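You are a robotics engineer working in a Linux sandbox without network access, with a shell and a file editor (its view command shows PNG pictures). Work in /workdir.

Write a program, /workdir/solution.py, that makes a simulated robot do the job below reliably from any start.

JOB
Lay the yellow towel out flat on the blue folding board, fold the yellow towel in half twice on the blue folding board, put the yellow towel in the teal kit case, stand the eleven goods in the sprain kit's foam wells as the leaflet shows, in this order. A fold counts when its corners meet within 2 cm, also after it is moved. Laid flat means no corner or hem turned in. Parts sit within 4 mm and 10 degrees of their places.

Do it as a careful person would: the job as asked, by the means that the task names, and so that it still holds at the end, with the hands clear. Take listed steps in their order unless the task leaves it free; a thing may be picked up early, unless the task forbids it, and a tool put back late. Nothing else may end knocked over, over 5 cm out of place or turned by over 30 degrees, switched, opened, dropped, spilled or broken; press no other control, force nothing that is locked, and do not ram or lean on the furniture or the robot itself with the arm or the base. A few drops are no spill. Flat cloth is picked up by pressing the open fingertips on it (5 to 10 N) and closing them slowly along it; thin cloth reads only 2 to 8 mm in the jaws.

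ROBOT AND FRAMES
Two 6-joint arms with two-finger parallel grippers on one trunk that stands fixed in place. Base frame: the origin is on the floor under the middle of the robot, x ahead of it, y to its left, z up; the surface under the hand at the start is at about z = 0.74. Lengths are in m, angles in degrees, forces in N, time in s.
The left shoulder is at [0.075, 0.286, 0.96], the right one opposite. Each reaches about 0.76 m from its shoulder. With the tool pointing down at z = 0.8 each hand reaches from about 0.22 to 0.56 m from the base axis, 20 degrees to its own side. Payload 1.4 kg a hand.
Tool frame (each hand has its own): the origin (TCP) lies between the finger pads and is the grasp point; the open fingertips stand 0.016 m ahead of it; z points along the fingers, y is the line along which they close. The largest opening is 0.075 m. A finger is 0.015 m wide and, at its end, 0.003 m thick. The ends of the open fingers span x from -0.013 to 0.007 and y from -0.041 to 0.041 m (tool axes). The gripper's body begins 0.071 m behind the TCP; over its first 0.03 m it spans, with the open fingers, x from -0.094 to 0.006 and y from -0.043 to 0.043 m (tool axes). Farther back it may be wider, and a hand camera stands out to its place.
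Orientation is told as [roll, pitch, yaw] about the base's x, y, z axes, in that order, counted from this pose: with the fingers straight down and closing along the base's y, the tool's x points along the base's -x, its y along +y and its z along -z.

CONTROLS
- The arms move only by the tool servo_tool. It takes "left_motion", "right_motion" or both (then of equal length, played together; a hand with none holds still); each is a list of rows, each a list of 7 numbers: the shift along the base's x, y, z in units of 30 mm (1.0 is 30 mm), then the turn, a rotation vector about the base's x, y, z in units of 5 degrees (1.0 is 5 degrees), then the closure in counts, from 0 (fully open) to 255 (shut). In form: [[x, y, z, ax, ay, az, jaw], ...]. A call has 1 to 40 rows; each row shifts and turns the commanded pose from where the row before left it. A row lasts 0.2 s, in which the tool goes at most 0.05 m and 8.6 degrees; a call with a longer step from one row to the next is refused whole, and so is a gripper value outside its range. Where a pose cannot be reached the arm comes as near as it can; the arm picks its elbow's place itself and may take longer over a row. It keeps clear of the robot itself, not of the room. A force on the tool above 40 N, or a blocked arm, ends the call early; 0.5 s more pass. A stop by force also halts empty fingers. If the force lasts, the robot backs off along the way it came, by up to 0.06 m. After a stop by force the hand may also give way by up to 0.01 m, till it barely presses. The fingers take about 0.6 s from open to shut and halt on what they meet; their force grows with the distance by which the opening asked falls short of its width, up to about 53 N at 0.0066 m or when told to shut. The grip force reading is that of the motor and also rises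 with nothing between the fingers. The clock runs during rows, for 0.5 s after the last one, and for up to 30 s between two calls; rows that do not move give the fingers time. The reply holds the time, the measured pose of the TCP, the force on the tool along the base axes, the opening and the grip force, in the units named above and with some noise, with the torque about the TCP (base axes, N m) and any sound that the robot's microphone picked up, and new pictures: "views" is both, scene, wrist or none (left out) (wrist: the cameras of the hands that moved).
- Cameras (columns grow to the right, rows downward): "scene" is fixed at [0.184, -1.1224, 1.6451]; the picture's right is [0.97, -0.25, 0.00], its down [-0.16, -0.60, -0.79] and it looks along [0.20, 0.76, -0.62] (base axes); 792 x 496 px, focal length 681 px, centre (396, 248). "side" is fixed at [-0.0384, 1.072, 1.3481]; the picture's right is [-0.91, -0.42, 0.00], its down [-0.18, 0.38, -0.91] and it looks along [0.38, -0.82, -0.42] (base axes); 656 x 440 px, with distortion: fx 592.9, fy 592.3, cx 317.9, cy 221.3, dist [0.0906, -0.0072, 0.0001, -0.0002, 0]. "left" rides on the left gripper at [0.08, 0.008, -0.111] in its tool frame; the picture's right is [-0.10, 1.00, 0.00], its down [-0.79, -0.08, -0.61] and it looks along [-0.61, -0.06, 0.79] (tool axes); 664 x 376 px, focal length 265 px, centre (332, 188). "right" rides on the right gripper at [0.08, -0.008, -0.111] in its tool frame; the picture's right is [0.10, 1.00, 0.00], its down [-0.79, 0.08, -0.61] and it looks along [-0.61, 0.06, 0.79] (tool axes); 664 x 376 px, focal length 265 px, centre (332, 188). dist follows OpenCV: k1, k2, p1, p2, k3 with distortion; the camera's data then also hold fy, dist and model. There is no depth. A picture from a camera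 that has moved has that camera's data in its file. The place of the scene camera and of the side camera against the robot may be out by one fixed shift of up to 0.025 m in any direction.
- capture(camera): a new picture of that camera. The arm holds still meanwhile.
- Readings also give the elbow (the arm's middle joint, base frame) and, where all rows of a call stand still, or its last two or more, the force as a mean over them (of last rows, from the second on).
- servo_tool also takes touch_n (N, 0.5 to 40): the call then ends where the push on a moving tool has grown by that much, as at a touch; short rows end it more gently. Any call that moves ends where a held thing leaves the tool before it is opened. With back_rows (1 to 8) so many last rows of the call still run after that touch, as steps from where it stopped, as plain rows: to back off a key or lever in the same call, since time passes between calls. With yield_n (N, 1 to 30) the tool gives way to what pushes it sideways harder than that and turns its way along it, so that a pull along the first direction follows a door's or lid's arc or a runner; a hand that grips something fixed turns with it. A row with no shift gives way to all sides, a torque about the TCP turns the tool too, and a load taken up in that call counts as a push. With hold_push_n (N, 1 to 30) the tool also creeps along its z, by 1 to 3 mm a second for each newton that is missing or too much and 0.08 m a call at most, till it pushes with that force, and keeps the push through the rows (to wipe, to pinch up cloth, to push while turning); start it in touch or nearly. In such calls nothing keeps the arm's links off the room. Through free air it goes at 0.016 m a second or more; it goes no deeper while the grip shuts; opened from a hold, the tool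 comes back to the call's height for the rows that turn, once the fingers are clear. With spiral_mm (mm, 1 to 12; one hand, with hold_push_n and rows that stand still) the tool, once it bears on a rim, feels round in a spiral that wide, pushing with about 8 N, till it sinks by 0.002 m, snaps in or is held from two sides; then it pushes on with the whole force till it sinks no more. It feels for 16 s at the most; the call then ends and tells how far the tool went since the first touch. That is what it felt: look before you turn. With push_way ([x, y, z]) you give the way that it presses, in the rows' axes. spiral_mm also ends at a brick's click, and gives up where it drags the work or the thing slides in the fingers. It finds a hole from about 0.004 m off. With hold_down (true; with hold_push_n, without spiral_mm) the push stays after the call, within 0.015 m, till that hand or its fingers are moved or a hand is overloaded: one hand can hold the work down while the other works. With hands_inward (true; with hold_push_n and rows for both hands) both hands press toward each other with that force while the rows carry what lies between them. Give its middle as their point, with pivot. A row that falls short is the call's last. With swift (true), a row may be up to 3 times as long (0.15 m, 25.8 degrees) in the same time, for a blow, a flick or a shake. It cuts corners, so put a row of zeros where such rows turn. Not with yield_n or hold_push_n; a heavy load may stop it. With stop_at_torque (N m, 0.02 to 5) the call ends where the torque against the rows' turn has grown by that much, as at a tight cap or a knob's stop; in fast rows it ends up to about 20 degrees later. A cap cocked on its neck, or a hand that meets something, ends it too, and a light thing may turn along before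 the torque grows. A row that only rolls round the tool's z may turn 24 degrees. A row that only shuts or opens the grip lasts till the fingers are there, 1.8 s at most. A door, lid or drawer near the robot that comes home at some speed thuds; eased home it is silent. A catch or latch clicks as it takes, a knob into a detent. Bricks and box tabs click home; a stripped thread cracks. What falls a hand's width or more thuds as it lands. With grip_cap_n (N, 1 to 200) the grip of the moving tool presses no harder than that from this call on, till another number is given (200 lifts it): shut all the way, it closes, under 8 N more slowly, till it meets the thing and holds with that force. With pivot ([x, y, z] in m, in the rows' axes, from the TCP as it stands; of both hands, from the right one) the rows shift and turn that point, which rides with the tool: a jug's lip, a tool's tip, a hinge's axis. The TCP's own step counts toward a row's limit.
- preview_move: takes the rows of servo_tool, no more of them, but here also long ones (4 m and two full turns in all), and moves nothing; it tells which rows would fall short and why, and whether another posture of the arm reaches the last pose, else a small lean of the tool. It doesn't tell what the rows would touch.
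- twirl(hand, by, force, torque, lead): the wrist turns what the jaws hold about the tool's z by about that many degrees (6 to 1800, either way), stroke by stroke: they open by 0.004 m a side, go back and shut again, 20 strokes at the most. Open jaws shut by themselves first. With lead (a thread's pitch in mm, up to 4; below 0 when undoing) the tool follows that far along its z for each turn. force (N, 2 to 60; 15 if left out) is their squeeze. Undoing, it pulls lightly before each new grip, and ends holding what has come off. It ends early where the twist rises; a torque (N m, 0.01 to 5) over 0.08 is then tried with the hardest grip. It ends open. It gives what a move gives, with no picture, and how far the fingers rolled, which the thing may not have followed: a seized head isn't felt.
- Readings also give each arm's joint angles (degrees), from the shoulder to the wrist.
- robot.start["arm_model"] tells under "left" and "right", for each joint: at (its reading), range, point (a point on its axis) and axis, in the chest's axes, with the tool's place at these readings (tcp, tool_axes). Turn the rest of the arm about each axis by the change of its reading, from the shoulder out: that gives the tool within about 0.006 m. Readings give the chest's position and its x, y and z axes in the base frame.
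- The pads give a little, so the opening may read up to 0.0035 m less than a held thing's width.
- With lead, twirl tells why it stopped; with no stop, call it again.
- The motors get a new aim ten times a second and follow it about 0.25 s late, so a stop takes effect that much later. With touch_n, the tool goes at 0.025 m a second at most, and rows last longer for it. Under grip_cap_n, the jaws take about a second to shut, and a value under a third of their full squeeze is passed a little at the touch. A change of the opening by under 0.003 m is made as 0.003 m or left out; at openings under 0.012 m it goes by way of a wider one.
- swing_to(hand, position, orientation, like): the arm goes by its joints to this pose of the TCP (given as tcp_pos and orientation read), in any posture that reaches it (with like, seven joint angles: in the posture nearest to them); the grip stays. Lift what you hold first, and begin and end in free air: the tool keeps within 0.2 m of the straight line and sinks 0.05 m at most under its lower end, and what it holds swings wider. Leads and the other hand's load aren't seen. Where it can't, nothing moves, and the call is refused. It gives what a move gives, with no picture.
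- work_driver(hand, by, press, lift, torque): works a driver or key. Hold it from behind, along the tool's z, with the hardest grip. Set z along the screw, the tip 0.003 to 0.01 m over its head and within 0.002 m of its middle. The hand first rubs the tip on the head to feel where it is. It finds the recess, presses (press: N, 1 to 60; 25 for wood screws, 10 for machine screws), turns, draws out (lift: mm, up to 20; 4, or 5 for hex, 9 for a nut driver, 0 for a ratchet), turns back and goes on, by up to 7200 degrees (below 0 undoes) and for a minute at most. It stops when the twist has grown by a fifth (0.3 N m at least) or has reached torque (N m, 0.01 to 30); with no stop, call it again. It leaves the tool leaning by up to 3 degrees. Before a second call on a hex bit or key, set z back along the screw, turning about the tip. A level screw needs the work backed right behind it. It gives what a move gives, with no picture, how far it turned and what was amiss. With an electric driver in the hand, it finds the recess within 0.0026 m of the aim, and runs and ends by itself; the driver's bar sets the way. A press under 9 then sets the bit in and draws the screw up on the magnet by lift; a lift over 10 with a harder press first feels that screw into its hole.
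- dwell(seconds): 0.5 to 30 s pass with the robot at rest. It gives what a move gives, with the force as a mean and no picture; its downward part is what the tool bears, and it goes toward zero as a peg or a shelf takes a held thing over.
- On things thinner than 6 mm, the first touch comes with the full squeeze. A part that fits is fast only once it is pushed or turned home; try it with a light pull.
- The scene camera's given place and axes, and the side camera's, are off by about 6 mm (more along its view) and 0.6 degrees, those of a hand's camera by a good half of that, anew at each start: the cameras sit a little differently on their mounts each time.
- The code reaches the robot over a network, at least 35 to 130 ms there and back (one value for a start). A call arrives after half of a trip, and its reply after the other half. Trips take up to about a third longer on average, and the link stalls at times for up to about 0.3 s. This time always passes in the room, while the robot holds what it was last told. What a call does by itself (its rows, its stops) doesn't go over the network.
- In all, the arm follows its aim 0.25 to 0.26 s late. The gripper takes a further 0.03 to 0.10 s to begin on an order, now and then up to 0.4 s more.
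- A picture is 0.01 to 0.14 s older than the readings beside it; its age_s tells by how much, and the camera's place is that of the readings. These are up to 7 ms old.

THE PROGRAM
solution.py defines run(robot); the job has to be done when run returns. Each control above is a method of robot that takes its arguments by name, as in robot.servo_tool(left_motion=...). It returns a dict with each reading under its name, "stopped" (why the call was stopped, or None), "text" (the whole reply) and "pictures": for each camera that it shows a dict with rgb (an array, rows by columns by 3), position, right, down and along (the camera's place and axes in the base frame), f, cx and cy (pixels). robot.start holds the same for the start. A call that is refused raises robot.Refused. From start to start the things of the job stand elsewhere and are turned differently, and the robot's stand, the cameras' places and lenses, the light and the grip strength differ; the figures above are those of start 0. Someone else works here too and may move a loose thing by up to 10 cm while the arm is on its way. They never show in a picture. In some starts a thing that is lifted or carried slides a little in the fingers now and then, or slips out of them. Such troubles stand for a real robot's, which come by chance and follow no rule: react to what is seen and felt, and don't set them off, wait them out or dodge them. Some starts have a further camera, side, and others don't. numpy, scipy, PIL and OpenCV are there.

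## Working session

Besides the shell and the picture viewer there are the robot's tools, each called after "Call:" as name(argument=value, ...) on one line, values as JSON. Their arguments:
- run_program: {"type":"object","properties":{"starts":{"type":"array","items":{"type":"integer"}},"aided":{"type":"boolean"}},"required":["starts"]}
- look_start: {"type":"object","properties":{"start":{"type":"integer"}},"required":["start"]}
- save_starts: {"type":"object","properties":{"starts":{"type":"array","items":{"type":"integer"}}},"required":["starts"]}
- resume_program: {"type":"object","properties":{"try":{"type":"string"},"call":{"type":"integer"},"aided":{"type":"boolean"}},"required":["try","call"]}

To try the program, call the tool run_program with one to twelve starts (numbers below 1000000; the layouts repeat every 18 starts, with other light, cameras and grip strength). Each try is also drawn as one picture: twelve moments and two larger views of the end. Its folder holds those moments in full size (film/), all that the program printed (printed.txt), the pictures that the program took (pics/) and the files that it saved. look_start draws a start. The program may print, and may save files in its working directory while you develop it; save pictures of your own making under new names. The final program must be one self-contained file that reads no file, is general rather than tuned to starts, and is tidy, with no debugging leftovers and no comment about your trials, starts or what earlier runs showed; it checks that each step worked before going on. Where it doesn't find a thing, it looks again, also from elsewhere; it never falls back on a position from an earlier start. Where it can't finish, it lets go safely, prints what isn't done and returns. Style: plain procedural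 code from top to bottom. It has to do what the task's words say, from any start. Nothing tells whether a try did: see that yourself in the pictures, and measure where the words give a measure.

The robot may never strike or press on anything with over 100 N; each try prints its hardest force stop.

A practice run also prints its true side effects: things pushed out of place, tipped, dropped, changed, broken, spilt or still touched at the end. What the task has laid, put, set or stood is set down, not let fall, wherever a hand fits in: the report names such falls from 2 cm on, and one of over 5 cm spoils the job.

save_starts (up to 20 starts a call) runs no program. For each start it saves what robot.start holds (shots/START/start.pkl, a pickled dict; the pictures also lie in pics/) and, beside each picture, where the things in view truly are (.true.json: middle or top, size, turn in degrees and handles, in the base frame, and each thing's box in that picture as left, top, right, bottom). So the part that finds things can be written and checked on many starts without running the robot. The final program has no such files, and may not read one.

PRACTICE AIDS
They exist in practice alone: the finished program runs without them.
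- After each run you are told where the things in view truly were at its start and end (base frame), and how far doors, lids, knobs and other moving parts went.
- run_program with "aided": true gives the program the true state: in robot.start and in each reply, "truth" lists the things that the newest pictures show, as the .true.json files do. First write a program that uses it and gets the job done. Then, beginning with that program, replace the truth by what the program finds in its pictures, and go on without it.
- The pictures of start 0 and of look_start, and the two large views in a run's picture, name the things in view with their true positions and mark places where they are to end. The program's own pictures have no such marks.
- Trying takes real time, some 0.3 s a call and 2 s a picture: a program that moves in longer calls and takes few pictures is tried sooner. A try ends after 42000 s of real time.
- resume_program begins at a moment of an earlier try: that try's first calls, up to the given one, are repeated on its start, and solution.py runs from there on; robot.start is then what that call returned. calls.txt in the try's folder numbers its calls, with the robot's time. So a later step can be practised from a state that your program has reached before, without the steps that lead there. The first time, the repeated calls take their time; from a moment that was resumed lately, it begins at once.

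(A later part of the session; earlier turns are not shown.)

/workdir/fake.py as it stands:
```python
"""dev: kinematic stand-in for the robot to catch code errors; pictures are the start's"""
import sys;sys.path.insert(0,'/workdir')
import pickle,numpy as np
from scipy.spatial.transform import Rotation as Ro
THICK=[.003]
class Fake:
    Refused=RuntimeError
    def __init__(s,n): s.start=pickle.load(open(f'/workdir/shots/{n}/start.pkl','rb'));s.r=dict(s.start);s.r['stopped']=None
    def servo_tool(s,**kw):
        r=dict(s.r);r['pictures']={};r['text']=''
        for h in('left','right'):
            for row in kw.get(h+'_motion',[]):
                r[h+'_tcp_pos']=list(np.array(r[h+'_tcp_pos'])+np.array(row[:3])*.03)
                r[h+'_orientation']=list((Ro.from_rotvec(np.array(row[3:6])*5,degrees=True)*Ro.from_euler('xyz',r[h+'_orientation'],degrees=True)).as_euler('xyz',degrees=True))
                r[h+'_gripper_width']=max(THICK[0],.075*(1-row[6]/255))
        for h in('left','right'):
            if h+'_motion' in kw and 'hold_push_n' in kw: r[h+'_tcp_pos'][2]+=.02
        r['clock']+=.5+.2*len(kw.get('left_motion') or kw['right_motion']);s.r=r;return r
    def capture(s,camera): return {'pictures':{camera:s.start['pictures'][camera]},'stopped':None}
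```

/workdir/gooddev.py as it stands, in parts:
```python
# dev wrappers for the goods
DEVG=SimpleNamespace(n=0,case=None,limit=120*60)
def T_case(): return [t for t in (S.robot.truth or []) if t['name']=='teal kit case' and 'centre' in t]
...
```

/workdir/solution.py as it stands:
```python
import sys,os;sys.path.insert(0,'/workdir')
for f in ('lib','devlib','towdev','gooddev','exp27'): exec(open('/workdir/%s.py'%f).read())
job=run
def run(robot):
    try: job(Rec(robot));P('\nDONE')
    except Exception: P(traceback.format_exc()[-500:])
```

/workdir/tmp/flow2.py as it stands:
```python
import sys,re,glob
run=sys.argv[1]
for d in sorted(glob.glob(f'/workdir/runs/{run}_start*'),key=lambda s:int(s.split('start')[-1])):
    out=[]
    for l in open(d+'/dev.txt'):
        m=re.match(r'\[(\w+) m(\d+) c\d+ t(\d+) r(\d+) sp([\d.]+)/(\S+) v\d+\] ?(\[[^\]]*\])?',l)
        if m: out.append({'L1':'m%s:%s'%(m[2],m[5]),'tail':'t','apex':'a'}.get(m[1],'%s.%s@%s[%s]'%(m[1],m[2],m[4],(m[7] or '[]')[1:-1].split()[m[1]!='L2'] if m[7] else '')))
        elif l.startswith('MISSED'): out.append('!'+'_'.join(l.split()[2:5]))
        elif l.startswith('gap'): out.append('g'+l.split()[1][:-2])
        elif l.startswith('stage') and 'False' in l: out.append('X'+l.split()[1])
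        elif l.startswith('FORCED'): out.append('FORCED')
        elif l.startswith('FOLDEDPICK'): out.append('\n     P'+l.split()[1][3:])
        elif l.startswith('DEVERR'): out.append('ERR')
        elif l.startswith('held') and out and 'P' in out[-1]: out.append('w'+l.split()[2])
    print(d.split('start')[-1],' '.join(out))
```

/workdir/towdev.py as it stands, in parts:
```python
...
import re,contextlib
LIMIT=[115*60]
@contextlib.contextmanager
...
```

```bash
cd /workdir; sed -i "s/,'exp27'//" solution.py; sed -i 's/LIMIT=\[115\*60\]/LIMIT=[125*60]/' towdev.py; sed -i 's/limit=120\*60/limit=205*60/' gooddev.py; cat solution.py; cat tmp/dry.py | head -80; (time python3 tmp/dry.py 3 12) 2>&1 | tail -40 | cut -c1-220
```

```text
import sys,os;sys.path.insert(0,'/workdir')
for f in ('lib','devlib','towdev','gooddev'): exec(open('/workdir/%s.py'%f).read())
job=run
def run(robot):
    try: job(Rec(robot));P('\nDONE')
    except Exception: P(traceback.format_exc()[-500:])
import sys,os,numpy as np,cv2,time;sys.path.insert(0,'/workdir')
import fake
for s in map(int,sys.argv[1:]):
    os.makedirs(f'/workdir/tmp/runs/000_start{s}',exist_ok=True);os.chdir(f'/workdir/tmp/runs/000_start{s}')
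    M={'__name__':'m'};exec(compile(open('/workdir/solution.py').read(),'solution.py','exec'),M);S=M['S'];G={'n':0};A=np.array;M['TOWEL_TIME']=700;M['stand_goods']=lambda:0;M['make_view_']=M['make_view']
    def look(cam):
        if cam=='scene': return
        if 'poly' not in G: G['poly']=S.x[:2]+.09*M['direction'](np.arange(7)*.9)
        v=M['SimpleNamespace'](camera=cam,f=S.lens[cam][0],centre=S.lens[cam][1],located=1,case_seen=1);tcp,ax=M['tool_pose'](cam);pl,tu=M['camera_mount'](cam,S.x);v.pose=(tcp+ax@pl,ax@tu)
        v.hidden=M['hand_outline'](cam,M['opening'](cam));uv=np.stack(np.meshgrid(np.arange(664)+.5,np.arange(376)+.5),-1);xy=M['on_level'](v,uv,.748)[...,:2]
        p=G['poly'];v.yellow=(M['cross'](np.roll(p,-1,0)-p,xy[...,None,:]-p)>0).all(-1);v.blue=v.teal=v.pale=~v.yellow;v.rgb=np.stack([v.yellow*200.]*3,-1);v.shade=v.rgb+1;M['DEV'].view=v;return v
    M['look']=look;lay=M['lay_out']
    def lay_out(ends,hd,way,length,*a,**k):
        r=lay(ends,hd,way,length,*a,**k)
        if len(ends)==1: e=ends['left'];G['poly']=e+A([[0,0],[-.06,-.29],[0,-.35],[.06,-.29]])
        elif way>1: r_,l=ends['right'],ends['left'];G['poly']=A([r_,r_+[.17,.17],l])
        else:
            G['n']+=1;r_=ends['right'];w,d=(.278,.298) if s%2 else (.298,.278);G['poly']=r_+[.031,-.017]+A([[-d,0],[0,0],[0,w],[-d,w]])
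            if G['n']==1: p=G['poly'];G['poly']=A([p[0],p[1]-[.05,0],p[1]+[0,.05],p[2],p[3]])
        return r
    M['lay_out']=lay_out
    def wrapf(name,f):
        old=M[name]
        def new(sh):
            fake.THICK[0]=.014;r=old(sh);G['poly']=f(G['poly'].copy());return r
        M[name]=new
    def f1(p): p[[0,3]]=(p[[0,3]]+p[[1,2]])/2;return p
    def f2(p): p[[0,1]]=(p[[0,1]]+p[[3,2]])/2;return p
    def f3(p): return p-p.mean(0)+M['from_frame'](S.x[M['CASE']],M['BAY_MIDDLE'])
    wrapf('first_fold',f1);wrapf('second_fold',f2);M['watch']=lambda *a:0
    for nm,ff in (('drag',f3),('carry_hem',lambda p:p-p.mean(0)+S.x[:2]+[.01,.03])):
        def mk(old,ff):
            def new(*a): r=old(*a);G['poly']=ff(G['poly'].copy());return r
            return new
        if nm in M: M[nm]=mk(M[nm],ff)
    if 'drag' not in M: wrapf('put_in_case',f3)
    M['true_towel']=lambda:{'own_corners':np.zeros((4,3)).tolist(),'lies_open':0}
    t0=time.time();M['run'](fake.Fake(s));t=open('dev.txt').read();print(s,round(S.reply['clock']),round(time.time()-t0),' '.join(l.split()[0] if l.startswith('[') else l[:90] if not l.startswith('close') else ''.join(l.split()[3::5]) for l in t.split('\n') if l.startswith(('[','MISSED','DONE','close','DEVERR'))),t[-500:] if 'Error' in t else '')
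3 241 22 [L1 t7 [tail t32 [apex t9 [L1 t20t9 [L1 t18t9 [L2 t9 [L4 t13 [bay DONE 
12 242 25 [L1 t7 [tail t9 [apex t9 [L1 t9t9 [L1 t9t9 [L2 t9 [L4 t13 [bay DONE 

real	0m47.951s
user	0m38.623s
sys	0m0.760s
```

Call:
run_program(starts=[65,66,67,68,69,70,71,72,73,74,75,76], aided=true)

```text
start 65: the program ran to its end; ended at 1207 s after 554 calls; force stops 0; side effects: none; picture: runs/028_start65/film.png
truly, at the start (base frame, m): yellow towel middle [0.378, 0.362, 0.763], its own corners [[0.383, 0.45, 0.749], [0.322, 0.344, 0.748], [0.375, 0.213, 0.773], [0.442, 0.389, 0.749]], 41% lying open; blue folding board top [0.355, 0.3, 0.746], turned -90.0 degrees; teal kit case top [0.261, -0.03, 0.744], turned -92.0 degrees; teal kit case middle [0.324, -0.032, 0.752], turned -92.0 degrees; beige crepe bandage middle [0.218, -0.318, 0.765], turned 152.0 degrees; beige crepe bandage middle [0.558, -0.207, 0.765], turned -103.0 degrees; blue spray can middle [0.54, -0.282, 0.785], turned -133.0 degrees; green balm jar middle [0.22, -0.401, 0.76], turned -111.0 degrees; white strapping roll middle [0.323, -0.216, 0.752], turned 178.0 degrees; white strapping roll middle [0.356, -0.347, 0.752], turned 10.0 degrees; red plaster box middle [0.404, -0.249, 0.767], turned 78.0 degrees; pink saline vial middle [0.274, -0.325, 0.766], turned 89.0 degrees; pink saline vial middle [0.556, -0.356, 0.766], turned -94.0 degrees; pink saline vial middle [0.424, -0.206, 0.766], turned 92.0 degrees; pink saline vial middle [0.482, -0.22, 0.766], turned 152.0 degrees
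truly, at the end (base frame, m): yellow towel middle [0.26, -0.028, 0.757], its own corners [[0.338, 0.033, 0.758], [0.327, 0.026, 0.772], [0.329, 0.038, 0.747], [0.326, 0.042, 0.758]], 27% lying open; blue folding board top [0.355, 0.3, 0.746], turned -90.0 degrees; teal kit case top [0.262, -0.03, 0.744], turned -92.0 degrees; teal kit case middle [0.324, -0.032, 0.752], turned -92.0 degrees; beige crepe bandage middle [0.46, -0.012, 0.769], turned 119.0 degrees; beige crepe bandage middle [0.463, 0.042, 0.769], turned -52.0 degrees; blue spray can middle [0.458, -0.065, 0.789], turned -135.0 degrees; green balm jar middle [0.457, -0.118, 0.764], turned -113.0 degrees; white strapping roll middle [0.402, -0.01, 0.756], turned 175.0 degrees; white strapping roll middle [0.403, 0.043, 0.756], turned 38.0 degrees; red plaster box middle [0.399, -0.052, 0.771], turned 88.0 degrees; pink saline vial middle [0.382, -0.124, 0.77], turned 35.0 degrees; pink saline vial middle [0.383, -0.093, 0.77], turned -96.0 degrees; pink saline vial middle [0.412, -0.092, 0.77], turned 91.0 degrees; pink saline vial middle [0.411, -0.123, 0.77], turned 151.0 degrees

start 66: the program ran to its end; ended at 805 s after 376 calls; force stops 0; side effects: none; picture: runs/028_start66/film.png
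truly, at the start (base frame, m): yellow towel middle [0.428, 0.218, 0.764], its own corners [[0.422, 0.302, 0.749], [0.379, 0.187, 0.749], [0.433, 0.085, 0.76], [0.487, 0.279, 0.749]], 34% lying open; blue folding board top [0.405, 0.25, 0.746], turned -90.0 degrees; teal kit case top [0.353, -0.082, 0.744], turned -95.0 degrees; teal kit case middle [0.415, -0.088, 0.752], turned -95.0 degrees; beige crepe bandage middle [0.273, -0.335, 0.765], turned -30.0 degrees; beige crepe bandage middle [0.363, -0.347, 0.765], turned 2.0 degrees; blue spray can middle [0.586, -0.354, 0.785], turned 73.0 degrees; green balm jar middle [0.376, -0.271, 0.76], turned -166.0 degrees; white strapping roll middle [0.415, -0.428, 0.752], turned 14.0 degrees; white strapping roll middle [0.439, -0.279, 0.752], turned -84.0 degrees; red plaster box middle [0.281, -0.455, 0.767], turned 29.0 degrees; pink saline vial middle [0.497, -0.301, 0.766], turned 160.0 degrees; pink saline vial middle [0.64, -0.319, 0.766], turned 159.0 degrees; pink saline vial middle [0.27, -0.277, 0.766], turned 96.0 degrees; pink saline vial middle [0.49, -0.256, 0.766], turned -85.0 degrees
truly, at the end (base frame, m): yellow towel middle [0.352, -0.076, 0.757], its own corners [[0.431, -0.019, 0.747], [0.428, -0.016, 0.752], [0.426, -0.016, 0.758], [0.427, -0.031, 0.764]], 26% lying open; teal kit case top [0.353, -0.082, 0.744], turned -95.0 degrees; teal kit case middle [0.415, -0.088, 0.752], turned -95.0 degrees; beige crepe bandage middle [0.551, -0.074, 0.769], turned -44.0 degrees; beige crepe bandage middle [0.556, -0.023, 0.769], turned -4.0 degrees; blue spray can middle [0.548, -0.128, 0.789], turned 67.0 degrees; green balm jar middle [0.542, -0.18, 0.764], turned -173.0 degrees; white strapping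 roll middle [0.498, -0.018, 0.756], turned 7.0 degrees; white strapping roll middle [0.493, -0.07, 0.756], turned -42.0 degrees; red plaster box middle [0.49, -0.114, 0.771], turned 85.0 degrees; pink saline vial middle [0.471, -0.151, 0.77], turned 155.0 degrees; pink saline vial middle [0.468, -0.182, 0.77], turned 161.0 degrees; pink saline vial middle [0.501, -0.154, 0.77], turned 91.0 degrees; pink saline vial middle [0.497, -0.183, 0.77], turned -90.0 degrees

start 67: the program ran to its end; ended at 787 s after 343 calls; force stops 0; side effects: none; picture: runs/028_start67/film.png
truly, at the start (base frame, m): yellow towel middle [0.4, 0.268, 0.766], its own corners [[0.416, 0.35, 0.749], [0.349, 0.249, 0.748], [0.385, 0.146, 0.749], [0.476, 0.313, 0.75]], 37% lying open; blue folding board top [0.455, 0.25, 0.746], turned -90.0 degrees; teal kit case top [0.381, -0.102, 0.744], turned -87.0 degrees; teal kit case middle [0.443, -0.098, 0.752], turned -87.0 degrees; beige crepe bandage middle [0.428, -0.355, 0.765], turned 169.0 degrees; beige crepe bandage middle [0.336, -0.297, 0.765], turned -94.0 degrees; blue spray can middle [0.56, -0.351, 0.785], turned -151.0 degrees; green balm jar middle [0.295, -0.361, 0.76], turned -105.0 degrees; white strapping roll middle [0.42, -0.268, 0.752], turned -110.0 degrees; white strapping roll middle [0.518, -0.463, 0.752], turned -44.0 degrees; red plaster box middle [0.773, -0.393, 0.767], turned -15.0 degrees; pink saline vial middle [0.548, -0.252, 0.766], turned -74.0 degrees; pink saline vial middle [0.411, -0.426, 0.766], turned 146.0 degrees; pink saline vial middle [0.64, -0.323, 0.766], turned 37.0 degrees; pink saline vial middle [0.476, -0.298, 0.766], turned -127.0 degrees
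truly, at the end (base frame, m): yellow towel middle [0.433, 0.249, 0.749], its own corners [[0.277, 0.121, 0.749], [0.57, 0.106, 0.749], [0.59, 0.368, 0.749], [0.3, 0.399, 0.749]], 98% lying open; blue folding board top [0.455, 0.25, 0.746], turned -90.0 degrees; teal kit case top [0.381, -0.102, 0.744], turned -87.0 degrees; teal kit case middle [0.443, -0.098, 0.752], turned -87.0 degrees; beige crepe bandage middle [0.428, -0.355, 0.765], turned 169.0 degrees; beige crepe bandage middle [0.336, -0.297, 0.765], turned -94.0 degrees; blue spray can middle [0.56, -0.351, 0.785], turned -151.0 degrees; green balm jar middle [0.295, -0.361, 0.76], turned -105.0 degrees; white strapping roll middle [0.42, -0.268, 0.752], turned -110.0 degrees; white strapping roll middle [0.518, -0.463, 0.752], turned -44.0 degrees; red plaster box middle [0.773, -0.393, 0.767], turned -15.0 degrees; pink saline vial middle [0.548, -0.252, 0.766], turned -74.0 degrees; pink saline vial middle [0.411, -0.426, 0.766], turned 146.0 degrees; pink saline vial middle [0.64, -0.323, 0.766], turned 37.0 degrees; pink saline vial middle [0.476, -0.298, 0.766], turned -127.0 degrees
   call 34 stopped: stopped in row 4 (left hand): the held thing left the tool; the commanded pose is now the measured one
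   call 142 stopped: stopped in row 4 (left hand): the held thing left the tool; the commanded pose is now the measured one
   call 147 stopped: stopped in row 5 (left hand): the held thing left the tool; the commanded pose is now the measured one
Not done: folding the towel and putting it in the case and standing the goods in their wells (dev time).

start 68: the program ran to its end; ended at 853 s after 407 calls; force stops 0; side effects: none; picture: runs/028_start68/film.png
truly, at the start (base frame, m): yellow towel middle [0.513, 0.331, 0.762], its own corners [[0.508, 0.418, 0.749], [0.456, 0.305, 0.749], [0.606, 0.186, 0.749], [0.596, 0.384, 0.749]], 47% lying open; blue folding board top [0.455, 0.3, 0.746], turned -90.0 degrees; teal kit case top [0.396, -0.038, 0.744], turned -100.0 degrees; teal kit case middle [0.458, -0.049, 0.752], turned -100.0 degrees; beige crepe bandage middle [0.277, -0.23, 0.765], turned -90.0 degrees; beige crepe bandage middle [0.544, -0.308, 0.765], turned 160.0 degrees; blue spray can middle [0.62, -0.284, 0.785], turned -47.0 degrees; green balm jar middle [0.439, -0.439, 0.76], turned 28.0 degrees; white strapping roll middle [0.468, -0.23, 0.752], turned -80.0 degrees; white strapping roll middle [0.325, -0.32, 0.752], turned -125.0 degrees; red plaster box middle [0.531, -0.378, 0.767], turned 97.0 degrees; pink saline vial middle [0.553, -0.232, 0.766], turned 160.0 degrees; pink saline vial middle [0.364, -0.221, 0.766], turned -22.0 degrees; pink saline vial middle [0.415, -0.216, 0.766], turned -179.0 degrees; pink saline vial middle [0.476, -0.292, 0.766], turned 101.0 degrees
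truly, at the end (base frame, m): yellow towel middle [0.399, -0.042, 0.756], its own corners [[0.476, -0.003, 0.768], [0.478, 0.011, 0.764], [0.485, 0.01, 0.753], [0.483, 0.004, 0.747]], 26% lying open; blue folding board top [0.455, 0.3, 0.746], turned -90.0 degrees; teal kit case top [0.397, -0.038, 0.744], turned -100.0 degrees; teal kit case middle [0.458, -0.049, 0.752], turned -100.0 degrees; beige crepe bandage middle [0.596, -0.047, 0.769], turned -113.0 degrees; beige crepe bandage middle [0.605, 0.005, 0.769], turned 149.0 degrees; blue spray can middle [0.586, -0.1, 0.789], turned -27.0 degrees; green balm jar middle [0.578, -0.152, 0.764], turned 18.0 degrees; white strapping roll middle [0.538, -0.038, 0.756], turned -53.0 degrees; white strapping roll middle [0.546, 0.017, 0.756], turned -134.0 degrees; red plaster box middle [0.53, -0.081, 0.771], turned 79.0 degrees; pink saline vial middle [0.502, -0.147, 0.77], turned 152.0 degrees; pink saline vial middle [0.532, -0.151, 0.77], turned -31.0 degrees; pink saline vial middle [0.509, -0.116, 0.77], turned 171.0 degrees; pink saline vial middle [0.538, -0.122, 0.77], turned 91.0 degrees

start 69: the program ran to its end; ended at 1333 s after 603 calls; force stops 0; side effects: none; picture: runs/028_start69/film.png
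truly, at the start (base frame, m): yellow towel middle [0.308, 0.282, 0.765], its own corners [[0.291, 0.38, 0.749], [0.263, 0.255, 0.749], [0.355, 0.172, 0.763], [0.352, 0.377, 0.749]], 36% lying open; blue folding board top [0.355, 0.3, 0.746], turned -90.0 degrees; teal kit case top [0.306, -0.038, 0.744], turned -89.0 degrees; teal kit case middle [0.369, -0.037, 0.752], turned -89.0 degrees; beige crepe bandage middle [0.45, -0.248, 0.765], turned 81.0 degrees; beige crepe bandage middle [0.236, -0.427, 0.765], turned 3.0 degrees; blue spray can middle [0.673, -0.307, 0.785], turned 80.0 degrees; green balm jar middle [0.31, -0.366, 0.76], turned 15.0 degrees; white strapping roll middle [0.592, -0.328, 0.752], turned -39.0 degrees; white strapping roll middle [0.309, -0.287, 0.752], turned 47.0 degrees; red plaster box middle [0.568, -0.234, 0.767], turned -89.0 degrees; pink saline vial middle [0.398, -0.203, 0.766], turned -97.0 degrees; pink saline vial middle [0.467, -0.367, 0.766], turned 115.0 degrees; pink saline vial middle [0.373, -0.437, 0.766], turned 175.0 degrees; pink saline vial middle [0.186, -0.257, 0.766], turned -180.0 degrees; leaflet middle [0.694, 0.048, 0.873], turned -82.0 degrees
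truly, at the end (base frame, m): yellow towel middle [0.303, -0.028, 0.757], its own corners [[0.371, 0.04, 0.747], [0.363, 0.037, 0.766], [0.364, 0.046, 0.763], [0.363, 0.049, 0.751]], 26% lying open; blue folding board top [0.355, 0.3, 0.746], turned -90.0 degrees; teal kit case top [0.306, -0.038, 0.744], turned -89.0 degrees; teal kit case middle [0.369, -0.037, 0.752], turned -89.0 degrees; beige crepe bandage middle [0.501, 0.045, 0.769], turned 82.0 degrees; beige crepe bandage middle [0.502, -0.008, 0.769], turned 27.0 degrees; blue spray can middle [0.505, -0.062, 0.789], turned 82.0 degrees; green balm jar middle [0.504, -0.114, 0.764], turned 16.0 degrees; white strapping roll middle [0.446, 0.042, 0.756], turned 29.0 degrees; white strapping roll middle [0.446, -0.012, 0.756], turned 68.0 degrees; red plaster box middle [0.444, -0.053, 0.771], turned -88.0 degrees; pink saline vial middle [0.462, -0.124, 0.77], turned -98.0 degrees; pink saline vial middle [0.461, -0.093, 0.77], turned 130.0 degrees; pink saline vial middle [0.431, -0.094, 0.77], turned 176.0 degrees; pink saline vial middle [0.431, -0.124, 0.77], turned -178.0 degrees

start 70: the program ran to its end; ended at 820 s after 375 calls; force stops 0; side effects: none; picture: runs/028_start70/film.png
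truly, at the start (base frame, m): yellow towel middle [0.397, 0.237, 0.763], its own corners [[0.407, 0.323, 0.749], [0.342, 0.221, 0.749], [0.408, 0.085, 0.749], [0.474, 0.287, 0.75]], 42% lying open; blue folding board top [0.405, 0.25, 0.746], turned -90.0 degrees; teal kit case top [0.325, -0.089, 0.744], turned -92.0 degrees; teal kit case middle [0.388, -0.091, 0.752], turned -92.0 degrees; beige crepe bandage middle [0.426, -0.268, 0.765], turned -81.0 degrees; beige crepe bandage middle [0.485, -0.353, 0.765], turned -47.0 degrees; blue spray can middle [0.642, -0.359, 0.785], turned 17.0 degrees; green balm jar middle [0.577, -0.416, 0.76], turned 86.0 degrees; white strapping roll middle [0.413, -0.35, 0.752], turned -8.0 degrees; white strapping roll middle [0.289, -0.347, 0.752], turned 167.0 degrees; red plaster box middle [0.545, -0.248, 0.767], turned -96.0 degrees; pink saline vial middle [0.282, -0.282, 0.766], turned -154.0 degrees; pink saline vial middle [0.616, -0.149, 0.766], turned 131.0 degrees; pink saline vial middle [0.349, -0.273, 0.766], turned 45.0 degrees; pink saline vial middle [0.617, -0.281, 0.766], turned 70.0 degrees
truly, at the end (base frame, m): yellow towel middle [0.324, -0.086, 0.758], its own corners [[0.389, -0.024, 0.749], [0.394, -0.021, 0.765], [0.391, -0.01, 0.764], [0.386, -0.022, 0.754]], 25% lying open; blue folding board top [0.405, 0.25, 0.746], turned -90.0 degrees; teal kit case top [0.325, -0.089, 0.744], turned -92.0 degrees; teal kit case middle [0.388, -0.091, 0.752], turned -92.0 degrees; beige crepe bandage middle [0.525, -0.017, 0.769], turned -83.0 degrees; beige crepe bandage middle [0.524, -0.07, 0.769], turned -47.0 degrees; blue spray can middle [0.523, -0.122, 0.789], turned 22.0 degrees; green balm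 jar middle [0.52, -0.175, 0.764], turned 90.0 degrees; white strapping roll middle [0.466, -0.014, 0.756], turned -11.0 degrees; white strapping roll middle [0.465, -0.07, 0.756], turned -159.0 degrees; red plaster box middle [0.464, -0.112, 0.771], turned -92.0 degrees; pink saline vial middle [0.476, -0.18, 0.77], turned -156.0 degrees; pink saline vial middle [0.446, -0.182, 0.77], turned 122.0 degrees; pink saline vial middle [0.477, -0.15, 0.77], turned 42.0 degrees; pink saline vial middle [0.447, -0.151, 0.77], turned 68.0 degrees

start 71: the program ran to its end; ended at 1260 s after 584 calls; force stops 0; side effects: none; picture: runs/028_start71/film.png
truly, at the start (base frame, m): yellow towel middle [0.34, 0.33, 0.766], its own corners [[0.332, 0.404, 0.749], [0.307, 0.3, 0.749], [0.39, 0.175, 0.749], [0.413, 0.412, 0.75]], 38% lying open; blue folding board top [0.405, 0.35, 0.746], turned -90.0 degrees; teal kit case top [0.341, -0.005, 0.744], turned -89.0 degrees; teal kit case middle [0.404, -0.004, 0.752], turned -89.0 degrees; beige crepe bandage middle [0.228, -0.195, 0.765], turned 74.0 degrees; beige crepe bandage middle [0.303, -0.193, 0.765], turned -131.0 degrees; blue spray can middle [0.564, -0.184, 0.785], turned 8.0 degrees; green balm jar middle [0.534, -0.273, 0.76], turned 87.0 degrees; white strapping roll middle [0.671, -0.23, 0.752], turned -92.0 degrees; white strapping roll middle [0.421, -0.177, 0.752], turned -133.0 degrees; red plaster box middle [0.428, -0.257, 0.767], turned 80.0 degrees; pink saline vial middle [0.313, -0.285, 0.766], turned -39.0 degrees; pink saline vial middle [0.593, -0.305, 0.766], turned 1.0 degrees; pink saline vial middle [0.613, -0.059, 0.766], turned 134.0 degrees; pink saline vial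 middle [0.353, -0.295, 0.766], turned -141.0 degrees
truly, at the end (base frame, m): yellow towel middle [0.343, 0.0, 0.757], its own corners [[0.423, 0.046, 0.767], [0.418, 0.062, 0.757], [0.42, 0.059, 0.752], [0.418, 0.056, 0.747]], 25% lying open; blue folding board top [0.405, 0.35, 0.746], turned -90.0 degrees; teal kit case top [0.342, -0.004, 0.744], turned -89.0 degrees; teal kit case middle [0.405, -0.003, 0.752], turned -89.0 degrees; beige crepe bandage middle [0.54, 0.025, 0.769], turned 58.0 degrees; beige crepe bandage middle [0.538, 0.078, 0.769], turned -145.0 degrees; blue spray can middle [0.54, -0.029, 0.789], turned 7.0 degrees; green balm jar middle [0.542, -0.082, 0.764], turned 87.0 degrees; white strapping roll middle [0.481, 0.025, 0.756], turned -59.0 degrees; white strapping roll middle [0.48, 0.078, 0.756], turned -119.0 degrees; red plaster box middle [0.481, -0.019, 0.771], turned 91.0 degrees; pink saline vial middle [0.497, -0.058, 0.77], turned -39.0 degrees; pink saline vial middle [0.467, -0.06, 0.77], turned -13.0 degrees; pink saline vial middle [0.467, -0.091, 0.77], turned 99.0 degrees; pink saline vial middle [0.496, -0.089, 0.77], turned -140.0 degrees

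start 72: the program ran to its end; ended at 749 s after 356 calls; force stops 0; side effects: none; picture: runs/028_start72/film.png
truly, at the start (base frame, m): yellow towel middle [0.484, 0.161, 0.764], its own corners [[0.491, 0.249, 0.749], [0.431, 0.143, 0.748], [0.468, 0.025, 0.749], [0.57, 0.229, 0.75]], 35% lying open; blue folding board top [0.455, 0.2, 0.746], turned -90.0 degrees; teal kit case top [0.385, -0.151, 0.744], turned -89.0 degrees; teal kit case middle [0.447, -0.149, 0.752], turned -89.0 degrees; beige crepe bandage middle [0.335, -0.411, 0.765], turned -124.0 degrees; beige crepe bandage middle [0.637, -0.318, 0.765], turned -33.0 degrees; blue spray can middle [0.465, -0.419, 0.785], turned 43.0 degrees; green balm jar middle [0.61, -0.478, 0.76], turned 62.0 degrees; white strapping roll middle [0.647, -0.413, 0.752], turned 93.0 degrees; white strapping roll middle [0.44, -0.511, 0.752], turned 53.0 degrees; red plaster box middle [0.462, -0.343, 0.767], turned -37.0 degrees; pink saline vial middle [0.474, -0.294, 0.766], turned -7.0 degrees; pink saline vial middle [0.349, -0.358, 0.766], turned -178.0 degrees; pink saline vial middle [0.577, -0.366, 0.766], turned 151.0 degrees; pink saline vial middle [0.313, -0.471, 0.766], turned 5.0 degrees
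truly, at the end (base frame, m): yellow towel middle [0.389, -0.15, 0.757], its own corners [[0.462, -0.087, 0.748], [0.458, -0.095, 0.766], [0.459, -0.084, 0.764], [0.457, -0.083, 0.755]], 25% lying open; blue folding board top [0.455, 0.2, 0.746], turned -90.0 degrees; teal kit case top [0.385, -0.151, 0.744], turned -89.0 degrees; teal kit case middle [0.447, -0.149, 0.752], turned -89.0 degrees; beige crepe bandage middle [0.581, -0.068, 0.769], turned -124.0 degrees; beige crepe bandage middle [0.581, -0.121, 0.769], turned 21.0 degrees; blue spray can middle [0.582, -0.174, 0.789], turned 42.0 degrees; green balm jar middle [0.582, -0.226, 0.764], turned 70.0 degrees; white strapping roll middle [0.523, -0.12, 0.756], turned 154.0 degrees; white strapping roll middle [0.521, -0.068, 0.756], turned 53.0 degrees; red plaster box middle [0.524, -0.167, 0.771], turned -89.0 degrees; pink saline vial middle [0.509, -0.236, 0.77], turned -5.0 degrees; pink saline vial middle [0.51, -0.206, 0.77], turned -176.0 degrees; pink saline vial middle [0.54, -0.205, 0.77], turned 160.0 degrees; pink saline vial middle [0.54, -0.236, 0.77], turned 6.0 degrees

start 73: the program ran to its end; ended at 733 s after 333 calls; force stops 0; side effects: none; picture: runs/028_start73/film.png
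truly, at the start (base frame, m): yellow towel middle [0.399, 0.265, 0.766], its own corners [[0.364, 0.347, 0.749], [0.363, 0.227, 0.75], [0.472, 0.271, 0.754], [0.417, 0.357, 0.749]], 38% lying open; blue folding board top [0.405, 0.25, 0.746], turned -90.0 degrees; teal kit case top [0.328, -0.118, 0.744], turned -83.0 degrees; teal kit case middle [0.39, -0.111, 0.752], turned -83.0 degrees; beige crepe bandage middle [0.376, -0.329, 0.765], turned 164.0 degrees; beige crepe bandage middle [0.446, -0.394, 0.765], turned -107.0 degrees; blue spray can middle [0.242, -0.299, 0.785], turned 178.0 degrees; green balm jar middle [0.326, -0.433, 0.76], turned 59.0 degrees; white strapping roll middle [0.495, -0.287, 0.752], turned 64.0 degrees; white strapping roll middle [0.246, -0.373, 0.752], turned -144.0 degrees; red plaster box middle [0.629, -0.352, 0.767], turned 67.0 degrees; pink saline vial middle [0.619, -0.125, 0.766], turned -108.0 degrees; pink saline vial middle [0.704, -0.347, 0.766], turned -109.0 degrees; pink saline vial middle [0.548, -0.377, 0.766], turned 77.0 degrees; pink saline vial middle [0.604, -0.246, 0.766], turned -39.0 degrees
truly, at the end (base frame, m): yellow towel middle [0.33, -0.114, 0.757], its own corners [[0.387, -0.045, 0.766], [0.381, -0.033, 0.761], [0.39, -0.039, 0.756], [0.395, -0.04, 0.751]], 26% lying open; blue folding board top [0.405, 0.25, 0.746], turned -90.0 degrees; teal kit case top [0.328, -0.118, 0.744], turned -83.0 degrees; teal kit case middle [0.39, -0.111, 0.752], turned -83.0 degrees; beige crepe bandage middle [0.522, -0.07, 0.769], turned 169.0 degrees; beige crepe bandage middle [0.514, -0.018, 0.769], turned -101.0 degrees; blue spray can middle [0.529, -0.123, 0.789], turned -100.0 degrees; green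 balm jar middle [0.533, -0.175, 0.764], turned 66.0 degrees; white strapping roll middle [0.463, -0.078, 0.756], turned 69.0 degrees; white strapping roll middle [0.458, -0.025, 0.756], turned -93.0 degrees; red plaster box middle [0.469, -0.121, 0.771], turned 97.0 degrees; pink saline vial middle [0.458, -0.162, 0.77], turned -116.0 degrees; pink saline vial middle [0.462, -0.192, 0.77], turned -108.0 degrees; pink saline vial middle [0.488, -0.157, 0.77], turned 151.0 degrees; pink saline vial middle [0.49, -0.187, 0.77], turned 51.0 degrees

start 74: the program ran to its end; ended at 1163 s after 529 calls; force stops 0; side effects: none; picture: runs/028_start74/film.png
truly, at the start (base frame, m): yellow towel middle [0.408, 0.326, 0.767], its own corners [[0.359, 0.409, 0.749], [0.38, 0.289, 0.749], [0.486, 0.227, 0.749], [0.434, 0.409, 0.749]], 35% lying open; blue folding board top [0.455, 0.35, 0.746], turned -90.0 degrees; teal kit case top [0.376, 0.015, 0.744], turned -95.0 degrees; teal kit case middle [0.439, 0.009, 0.752], turned -95.0 degrees; beige crepe bandage middle [0.456, -0.177, 0.765], turned 105.0 degrees; beige crepe bandage middle [0.367, -0.161, 0.765], turned -7.0 degrees; blue spray can middle [0.51, -0.264, 0.785], turned -132.0 degrees; green balm jar middle [0.635, -0.343, 0.76], turned 33.0 degrees; white strapping roll middle [0.593, -0.239, 0.752], turned 39.0 degrees; white strapping roll middle [0.457, -0.386, 0.752], turned 90.0 degrees; red plaster box middle [0.597, -0.166, 0.767], turned 72.0 degrees; pink saline vial middle [0.264, -0.191, 0.766], turned 137.0 degrees; pink saline vial middle [0.38, -0.24, 0.766], turned 103.0 degrees; pink saline vial middle [0.313, -0.164, 0.766], turned 104.0 degrees; pink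 saline vial middle [0.417, -0.301, 0.766], turned 24.0 degrees; leaflet middle [0.765, 0.099, 0.873], turned -87.0 degrees
truly, at the end (base frame, m): yellow towel middle [0.375, 0.018, 0.757], its own corners [[0.451, 0.078, 0.753], [0.451, 0.076, 0.747], [0.453, 0.067, 0.764], [0.451, 0.083, 0.759]], 26% lying open; blue folding board top [0.455, 0.35, 0.746], turned -90.0 degrees; teal kit case top [0.375, 0.014, 0.744], turned -95.0 degrees; teal kit case middle [0.438, 0.009, 0.752], turned -95.0 degrees; beige crepe bandage middle [0.574, 0.022, 0.769], turned 100.0 degrees; beige crepe bandage middle [0.579, 0.075, 0.769], turned -12.0 degrees; blue spray can middle [0.57, -0.03, 0.789], turned -137.0 degrees; green balm jar middle [0.566, -0.082, 0.764], turned 27.0 degrees; white strapping roll middle [0.521, 0.08, 0.756], turned 34.0 degrees; white strapping roll middle [0.516, 0.029, 0.756], turned 84.0 degrees; red plaster box middle [0.5, -0.015, 0.775], turned 85.0 degrees; pink saline vial middle [0.52, -0.086, 0.77], turned 131.0 degrees; pink saline vial middle [0.493, -0.053, 0.77], turned 101.0 degrees; pink saline vial middle [0.525, -0.055, 0.77], turned 92.0 degrees; pink saline vial middle [0.491, -0.085, 0.77], turned 19.0 degrees

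start 75: the program ran to its end; ended at 867 s after 404 calls; force stops 0; side effects: none; picture: runs/028_start75/film.png
truly, at the start (base frame, m): yellow towel middle [0.337, 0.341, 0.763], its own corners [[0.314, 0.432, 0.749], [0.291, 0.312, 0.748], [0.392, 0.185, 0.749], [0.41, 0.408, 0.749]], 43% lying open; blue folding board top [0.355, 0.35, 0.746], turned -90.0 degrees; teal kit case top [0.257, 0.024, 0.744], turned -89.0 degrees; teal kit case middle [0.319, 0.025, 0.752], turned -89.0 degrees; beige crepe bandage middle [0.177, -0.277, 0.765], turned 18.0 degrees; beige crepe bandage middle [0.466, -0.339, 0.765], turned 82.0 degrees; blue spray can middle [0.368, -0.284, 0.785], turned -136.0 degrees; green balm jar middle [0.306, -0.375, 0.76], turned -137.0 degrees; white strapping roll middle [0.456, -0.27, 0.752], turned 60.0 degrees; white strapping roll middle [0.324, -0.145, 0.752], turned 154.0 degrees; red plaster box middle [0.433, -0.204, 0.767], turned -81.0 degrees; pink saline vial middle [0.319, -0.212, 0.766], turned 92.0 degrees; pink saline vial middle [0.515, -0.24, 0.766], turned 150.0 degrees; pink saline vial middle [0.556, -0.28, 0.766], turned -105.0 degrees; pink saline vial middle [0.399, -0.372, 0.766], turned -7.0 degrees
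truly, at the end (base frame, m): yellow towel middle [0.256, 0.029, 0.758], its own corners [[0.324, 0.092, 0.759], [0.324, 0.089, 0.77], [0.328, 0.102, 0.747], [0.321, 0.092, 0.754]], 26% lying open; blue folding board top [0.355, 0.35, 0.746], turned -90.0 degrees; teal kit case top [0.257, 0.024, 0.744], turned -89.0 degrees; teal kit case middle [0.319, 0.025, 0.752], turned -89.0 degrees; beige crepe bandage middle [0.454, 0.053, 0.769], turned 34.0 degrees; beige crepe bandage middle [0.453, 0.107, 0.769], turned 83.0 degrees; blue spray can middle [0.454, 0.001, 0.789], turned -135.0 degrees; green balm jar middle [0.455, -0.051, 0.764], turned -135.0 degrees; white strapping roll middle [0.393, 0.105, 0.756], turned 57.0 degrees; white strapping roll middle [0.394, 0.054, 0.756], turned 154.0 degrees; red plaster box middle [0.394, 0.008, 0.771], turned -88.0 degrees; pink saline vial middle [0.383, -0.063, 0.77], turned 79.0 degrees; pink saline vial middle [0.412, -0.062, 0.77], turned 152.0 degrees; pink saline vial middle [0.382, -0.031, 0.77], turned -103.0 degrees; pink saline vial middle [0.411, -0.031, 0.77], turned 9.0 degrees

start 76: the program ran to its end; ended at 1072 s after 489 calls; force stops 0; side effects: none; picture: runs/028_start76/film.png
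truly, at the start (base frame, m): yellow towel middle [0.395, 0.272, 0.763], its own corners [[0.387, 0.357, 0.749], [0.334, 0.247, 0.749], [0.462, 0.127, 0.749], [0.454, 0.323, 0.749]], 46% lying open; blue folding board top [0.405, 0.25, 0.746], turned -90.0 degrees; teal kit case top [0.306, -0.077, 0.744], turned -92.0 degrees; teal kit case middle [0.369, -0.079, 0.752], turned -92.0 degrees; beige crepe bandage middle [0.325, -0.295, 0.765], turned 122.0 degrees; beige crepe bandage middle [0.508, -0.339, 0.765], turned -109.0 degrees; blue spray can middle [0.382, -0.46, 0.785], turned -139.0 degrees; green balm jar middle [0.579, -0.245, 0.76], turned 69.0 degrees; white strapping roll middle [0.578, -0.456, 0.752], turned -117.0 degrees; white strapping roll middle [0.403, -0.375, 0.752], turned 60.0 degrees; red plaster box middle [0.239, -0.337, 0.767], turned 135.0 degrees; pink saline vial middle [0.337, -0.406, 0.766], turned 150.0 degrees; pink saline vial middle [0.277, -0.49, 0.766], turned -40.0 degrees; pink saline vial middle [0.662, -0.318, 0.766], turned 133.0 degrees; pink saline vial middle [0.643, -0.359, 0.766], turned 125.0 degrees
truly, at the end (base frame, m): yellow towel middle [0.302, -0.075, 0.757], its own corners [[0.373, -0.015, 0.752], [0.367, -0.019, 0.747], [0.378, -0.017, 0.763], [0.378, -0.004, 0.757]], 27% lying open; blue folding board top [0.405, 0.25, 0.746], turned -90.0 degrees; teal kit case top [0.307, -0.077, 0.744], turned -92.0 degrees; teal kit case middle [0.369, -0.079, 0.752], turned -92.0 degrees; beige crepe bandage middle [0.506, -0.006, 0.769], turned 120.0 degrees; beige crepe bandage middle [0.505, -0.059, 0.769], turned -111.0 degrees; blue spray can middle [0.504, -0.112, 0.789], turned -144.0 degrees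; green balm jar middle [0.501, -0.165, 0.764], turned 67.0 degrees; white strapping roll middle [0.447, -0.055, 0.756], turned -150.0 degrees; white strapping roll middle [0.449, -0.004, 0.756], turned 96.0 degrees; red plaster box middle [0.445, -0.101, 0.771], turned -92.0 degrees; pink saline vial middle [0.458, -0.14, 0.77], turned -180.0 degrees; pink saline vial middle [0.456, -0.171, 0.77], turned -6.0 degrees; pink saline vial middle [0.426, -0.17, 0.77], turned 140.0 degrees; pink saline vial middle [0.428, -0.14, 0.77], turned 130.0 degrees
```

```bash
cd /workdir; python3 tmp/flow2.py 028; python3 tmp/q7.py 028
```

```text
65 m1:0.38 t a m4:0.98 L2.5@20[19] g7 g18 L4.6@25[15] g20 X2 X1 t a m9:0.93 m10:0.99 L2.11@64[12] g9 g11 L4.12@74[14] g15 bay.13@82[24] g22 X3 X2 t a m16:0.88 m17:0.99 L2.18@118[15] g10 g15 L4.19@124[13] g15 bay.20@129[17] g17
66 m1:0.33 t !hangs_too_short) m3:0.47 t a m6:0.78 m7:0.99 L2.8@35[10] g9 g7 L4.9@39[16] g14 bay.10@45[15] g13
67 m1:0.35 t !is_not_where m3:0.53 t a m6:0.79 m7:0.99 L2.8@35[11] g7 g13 L4.9@40[17] g20 X2 X1 !closed_on_nothing) m10:0.29 t !hangs_too_short) m12:0.28 t a m15:0.98 L2.16@91[17] g12 g17 !did_not_take L2.17@95[15] X2 g2 g6 L4.18@102[19] g27 X2 X1 t a m21:0.75
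68 m1:0.45 t a m4:0.43 t a m7:0.93 m8:1.00 L2.9@44[13] g7 g12 L4.10@48[19] g16 bay.11@54[16] g15
69 m1:0.34 t a m4:0.92 m5:0.99 L2.6@23[9] g7 g16 L4.7@28[24] g19 X2 X1 t a m10:0.95 !is_out_of m11:0.97 m12:0.99 m13:0.99 L2.14@69[19] g11 g11 L4.15@77[28] X2 X1 t a m18:0.97 m19:0.99 L2.20@114[20] g13 g13 L4.21@120[13] g9 bay.22@125[12] g10
70 m1:0.40 t a m4:0.68 m5:0.97 m6:1.00 L2.7@32[11] g7 g9 L4.8@37[16] g16 bay.9@42[14] g11
71 m1:0.37 t !hangs_too_short) m3:0.39 t a m6:0.79 m7:0.74 m8:0.99 L2.9@38[11] g12 g17 L4.10@43[18] g16 bay.11@48[18] g14
72 m1:0.34 t a m4:0.74 m5:0.82 m6:1.00 L2.7@29[11] g5 g7 L4.8@35[15] g10 bay.9@40[12] g9
73 m1:0.35 t a m4:0.88 m5:0.99 L2.6@26[11] g7 g9 L4.7@32[22] g10 bay.8@37[16] g13
74 m1:0.33 t a m4:0.96 L2.5@20[13] g15 g16 L4.6@25[23] g22 X2 X1 t !hangs_too_short) m8:0.31 t m10:0.59 t m12:0.53 t a m15:0.98 L2.16@95[9] g9 g10 L4.17@101[17] g15 bay.18@109[16] g15
75 m1:0.42 t a m4:0.96 m5:1.00 m6:0.99 L2.7@33[16] g9 g13 L4.8@38[14] g8 bay.9@45[14] g14
76 m1:0.43 t a m4:0.51 t !hangs_too_short) m6:0.30 t a m9:0.94 m10:0.89 m11:0.87 m12:0.99 L2.13@62[8] g7 g6 L4.14@75[17] g14 bay.15@85[19] g13
028  65.5  F1 L( -2,  4) R(  5, 18) | F2 ( -1,  7) (  3, -4) ( -3, -8) g15 2-3(  6,  4)
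028  65.11 F1 L( -3, 10) R(  1, 12) | F2 ( -3,  9) ( -7, 11) ( -1, -2) g14 2-3( -6, 13) | bay (  0, -5) ( -2, -3) (  9,-22) g23
028  65.18 F1 L( -5,  4) R(  7, 13) | F2 ( -2,  6) ( 10,  1) ( -1, -5) g13 2-3( 11,  6) | bay ( -3,  5) (  9, -5) ( -2,-12) g17
028  66.8  F1 L( -5,  7) R( -3, 10) | F2 ( -5,  7) ( -8,  8) ( -3, -7) g15 2-3( -5, 15) | bay ( -2,  2) ( -4,  3) ( -3,-12) g15
028  67.8  F1 L( -4,  5) R( -2, 11) | F2 ( -4,  4) (  1, 17) (  4,  2) g17 2-3( -3, 15)
028  67.16 F1 L( -1, 10) R( 13, 11)
028  67.17 F1 L( -1, 10) R( 13,  8) | F2 ( -2, 10) (-13, 14) (-15,  7) g19 2-3(  2,  7)
028  68.9  F1 L( -1,  7) R(  6, 12) | F2 ( -1,  7) (-12,  7) (-12, -8) g18 2-3(  0, 15) | bay (  2,  6) ( -5,  7) ( -7, -7) g15
028  69.6  F1 L( -5,  5) R( -3,  9) | F2 ( -5,  6) ( -2, 24) (  0,  9) g24 2-3( -2, 15)
028  69.14 F1 L(  5,  9) R( 15, 11) | F2 (  6,  9) (  1, 12) (-14,-11) g28 2-3( 15, 23)
028  69.20 F1 L( -7, 11) R( 13, 15) | F2 ( -7, 11) ( -8,  9) (-13,  3) g13 2-3(  5,  6) | bay ( -7,  9) ( -6,  6) ( -7, -3) g12
028  70.7  F1 L( -7,  4) R(  7,  9) | F2 ( -3,  4) ( -1, 16) ( -3,  5) g16 2-3(  2, 11) | bay ( -4,  2) (  1, 14) (  4,  3) g14
028  71.9  F1 L( -1,  5) R( -4, 10) | F2 (  0,  6) ( -2, 10) (  1, -8) g18 2-3( -3, 18) | bay (  1,  3) ( -1,  7) (  4,-10) g17
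028  72.7  F1 L( -7,  6) R(  5, 10) | F2 ( -7,  6) ( -4,  0) ( -8, -9) g15 2-3(  4,  9) | bay ( -5,  4) ( -3,  3) ( -4, -8) g12
028  73.6  F1 L( -4, 10) R(  2, 11) | F2 ( -3,  9) (-12, 19) (-13,  8) g22 2-3(  1, 11) | bay ( -5,  1) (-14,  7) ( -8, -5) g15
028  74.5  F1 L( -3, 13) R(  4,  7) | F2 ( -2, 13) ( -4, 22) ( -1, -1) g23 2-3( -3, 23)
028  74.16 F1 L( -1,  6) R( -1,  9) | F2 ( -2,  6) ( -3, 15) ( -3, -2) g17 2-3(  0, 17) | bay (  0,  2) (  1,  7) (  2, -9) g16
028  75.7  F1 L(-10, 10) R( -4, 15) | F2 (-10, 10) ( -8,  9) (-11,  7) g14 2-3(  3,  2) | bay ( -8,-10) ( -5,-10) ( -5,-13) g13
028  76.13 F1 L(  2,  8) R(  1,  7) | F2 (  4,  7) (  9, 14) (  5, -2) g16 2-3(  4, 16) | bay (  5,  4) ( 11, 16) ( 11,  2) g19
```

```bash
cd /workdir; sed -n '/^0ban/,$p' runs/028_start74/dev.txt | cut -c1-420
```

```text
0ban t-42 c1.9 g11 #307 see [0,0,0]0/0 w41 |11 [1,1,-1]11/12 |11 [0,1,-1]0/2 in {#321 [("the arm can't take that pose from this posture", '0.0')]} =>  ok  [-1,2,0]0/0 t738 r117 
1ban t-35 c1.3 g15 #323 see [0,-1,0]0/0 w41 |11 [1,1,-1]11/12 |11 [1,1,-2]0/1 in {#337 [("the arm can't take that pose from this posture", '0.0')]} =>  ok  [0,2,0]0/0 t768 r120 
2jar t-27 c0.6 g19 #339 see [-2,-2,0]0/0 w38 |11 [-3,-1,4]11/12 |11 [-3,0,2]4/1 OUT[10,3,17] |11 [-3,0,2]13/8 |11 [-4,0,1]4/7 in =>  ok  [1,1,0]0/0 t824 r124 
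3can t-29 c1.0 g26 #366 see [1,0,0]0/0 w34 |11 [0,0,0]10/10 |11 [0,1,-1]1/0 in {#382 [("the arm can't take that pose from this posture", '0.0')]} =>  ok  [1,1,0]0/0 t856 r126 
4rol t-32 c1.3 g30 #384 see [-1,-2,0]0/0 w41 |11 [0,-1,1]11/11 |10 [0,-1,1]1/3 in {#399 [("the arm can't take that pose from this posture", '0.0')]} =>  ok  [0,1,0]0/0 t890 r129 
5rol t-25 c1.0 g34 #401 see [-2,-2,0]0/0 w41 |11 [-1,-1,1]12/13 |11 [0,-1,1]1/1 OUT[6,-4,15] |11 [-1,-1,1]12/11 |11 [0,-2,1]1/1 in {#421 [("the arm can't take that pose from this posture", '0.0')]} =>  ok  [-1,0,0]0/0 t938 r132 
6box t-25 c1.0 g40 #423 see [-2,-1,0]0/0 w21 |11 [-1,0,1]9/12 |11 [-2,0,1]0/5 OUT[0,-1,13] |11 [-1,0,1]10/16 |11 [-1,1,1]3/8 OUT[-1,1,11] |11 [-1,0,1]23/8 |11 [0,0,-1]1/10 OUT[7,3,16] |11 [1,0,-1]11/8 |10 [2,0,-5]1/12 in {#459 [("the arm can't take that pose from this posture", '0.0')]} =>  ok  [12,0,-4]0/59 t1015 r141 
7via t-19 c0.4 g50 #461 see [0,1,0]0/0 w15 |11 [0,0,1]16/17 |11 [1,-1,0]2/1 in {#475 [("the arm can't take that pose from this posture", '0.0')]} =>  ok +1 [-1,0,0]0/0 t1055 r145 
8via t-17 c0.3 g55 #479 see [0,2,0]0/0 w15 |11 [1,0,0]16/17 |10 [0,0,-1]1/1 in =>  ok  [2,0,0]0/0 t1088 r148 
9via t-14 c0.2 g59 #494 see [-1,0,0]0/0 w15 |10 [1,1,-1]16/15 |00 [-1,1,0]1/1 in {#507 [("the arm can't take that pose from this posture", '0.0')]} =>  ok  [1,0,0]0/0 t1119 r151 
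10via t-17 c0.6 g63 #509 see [1,1,0]0/0 w15 |10 [1,2,0]15/16 |00 [-1,1,-2]2/1 in {#522 [("the arm can't take that pose from this posture", '0.0')]} =>  ok  [1,2,0]0/0 t1148 r153 => box ok +1 [12,0,-4]0/59 t1158 r154 
DONE
```

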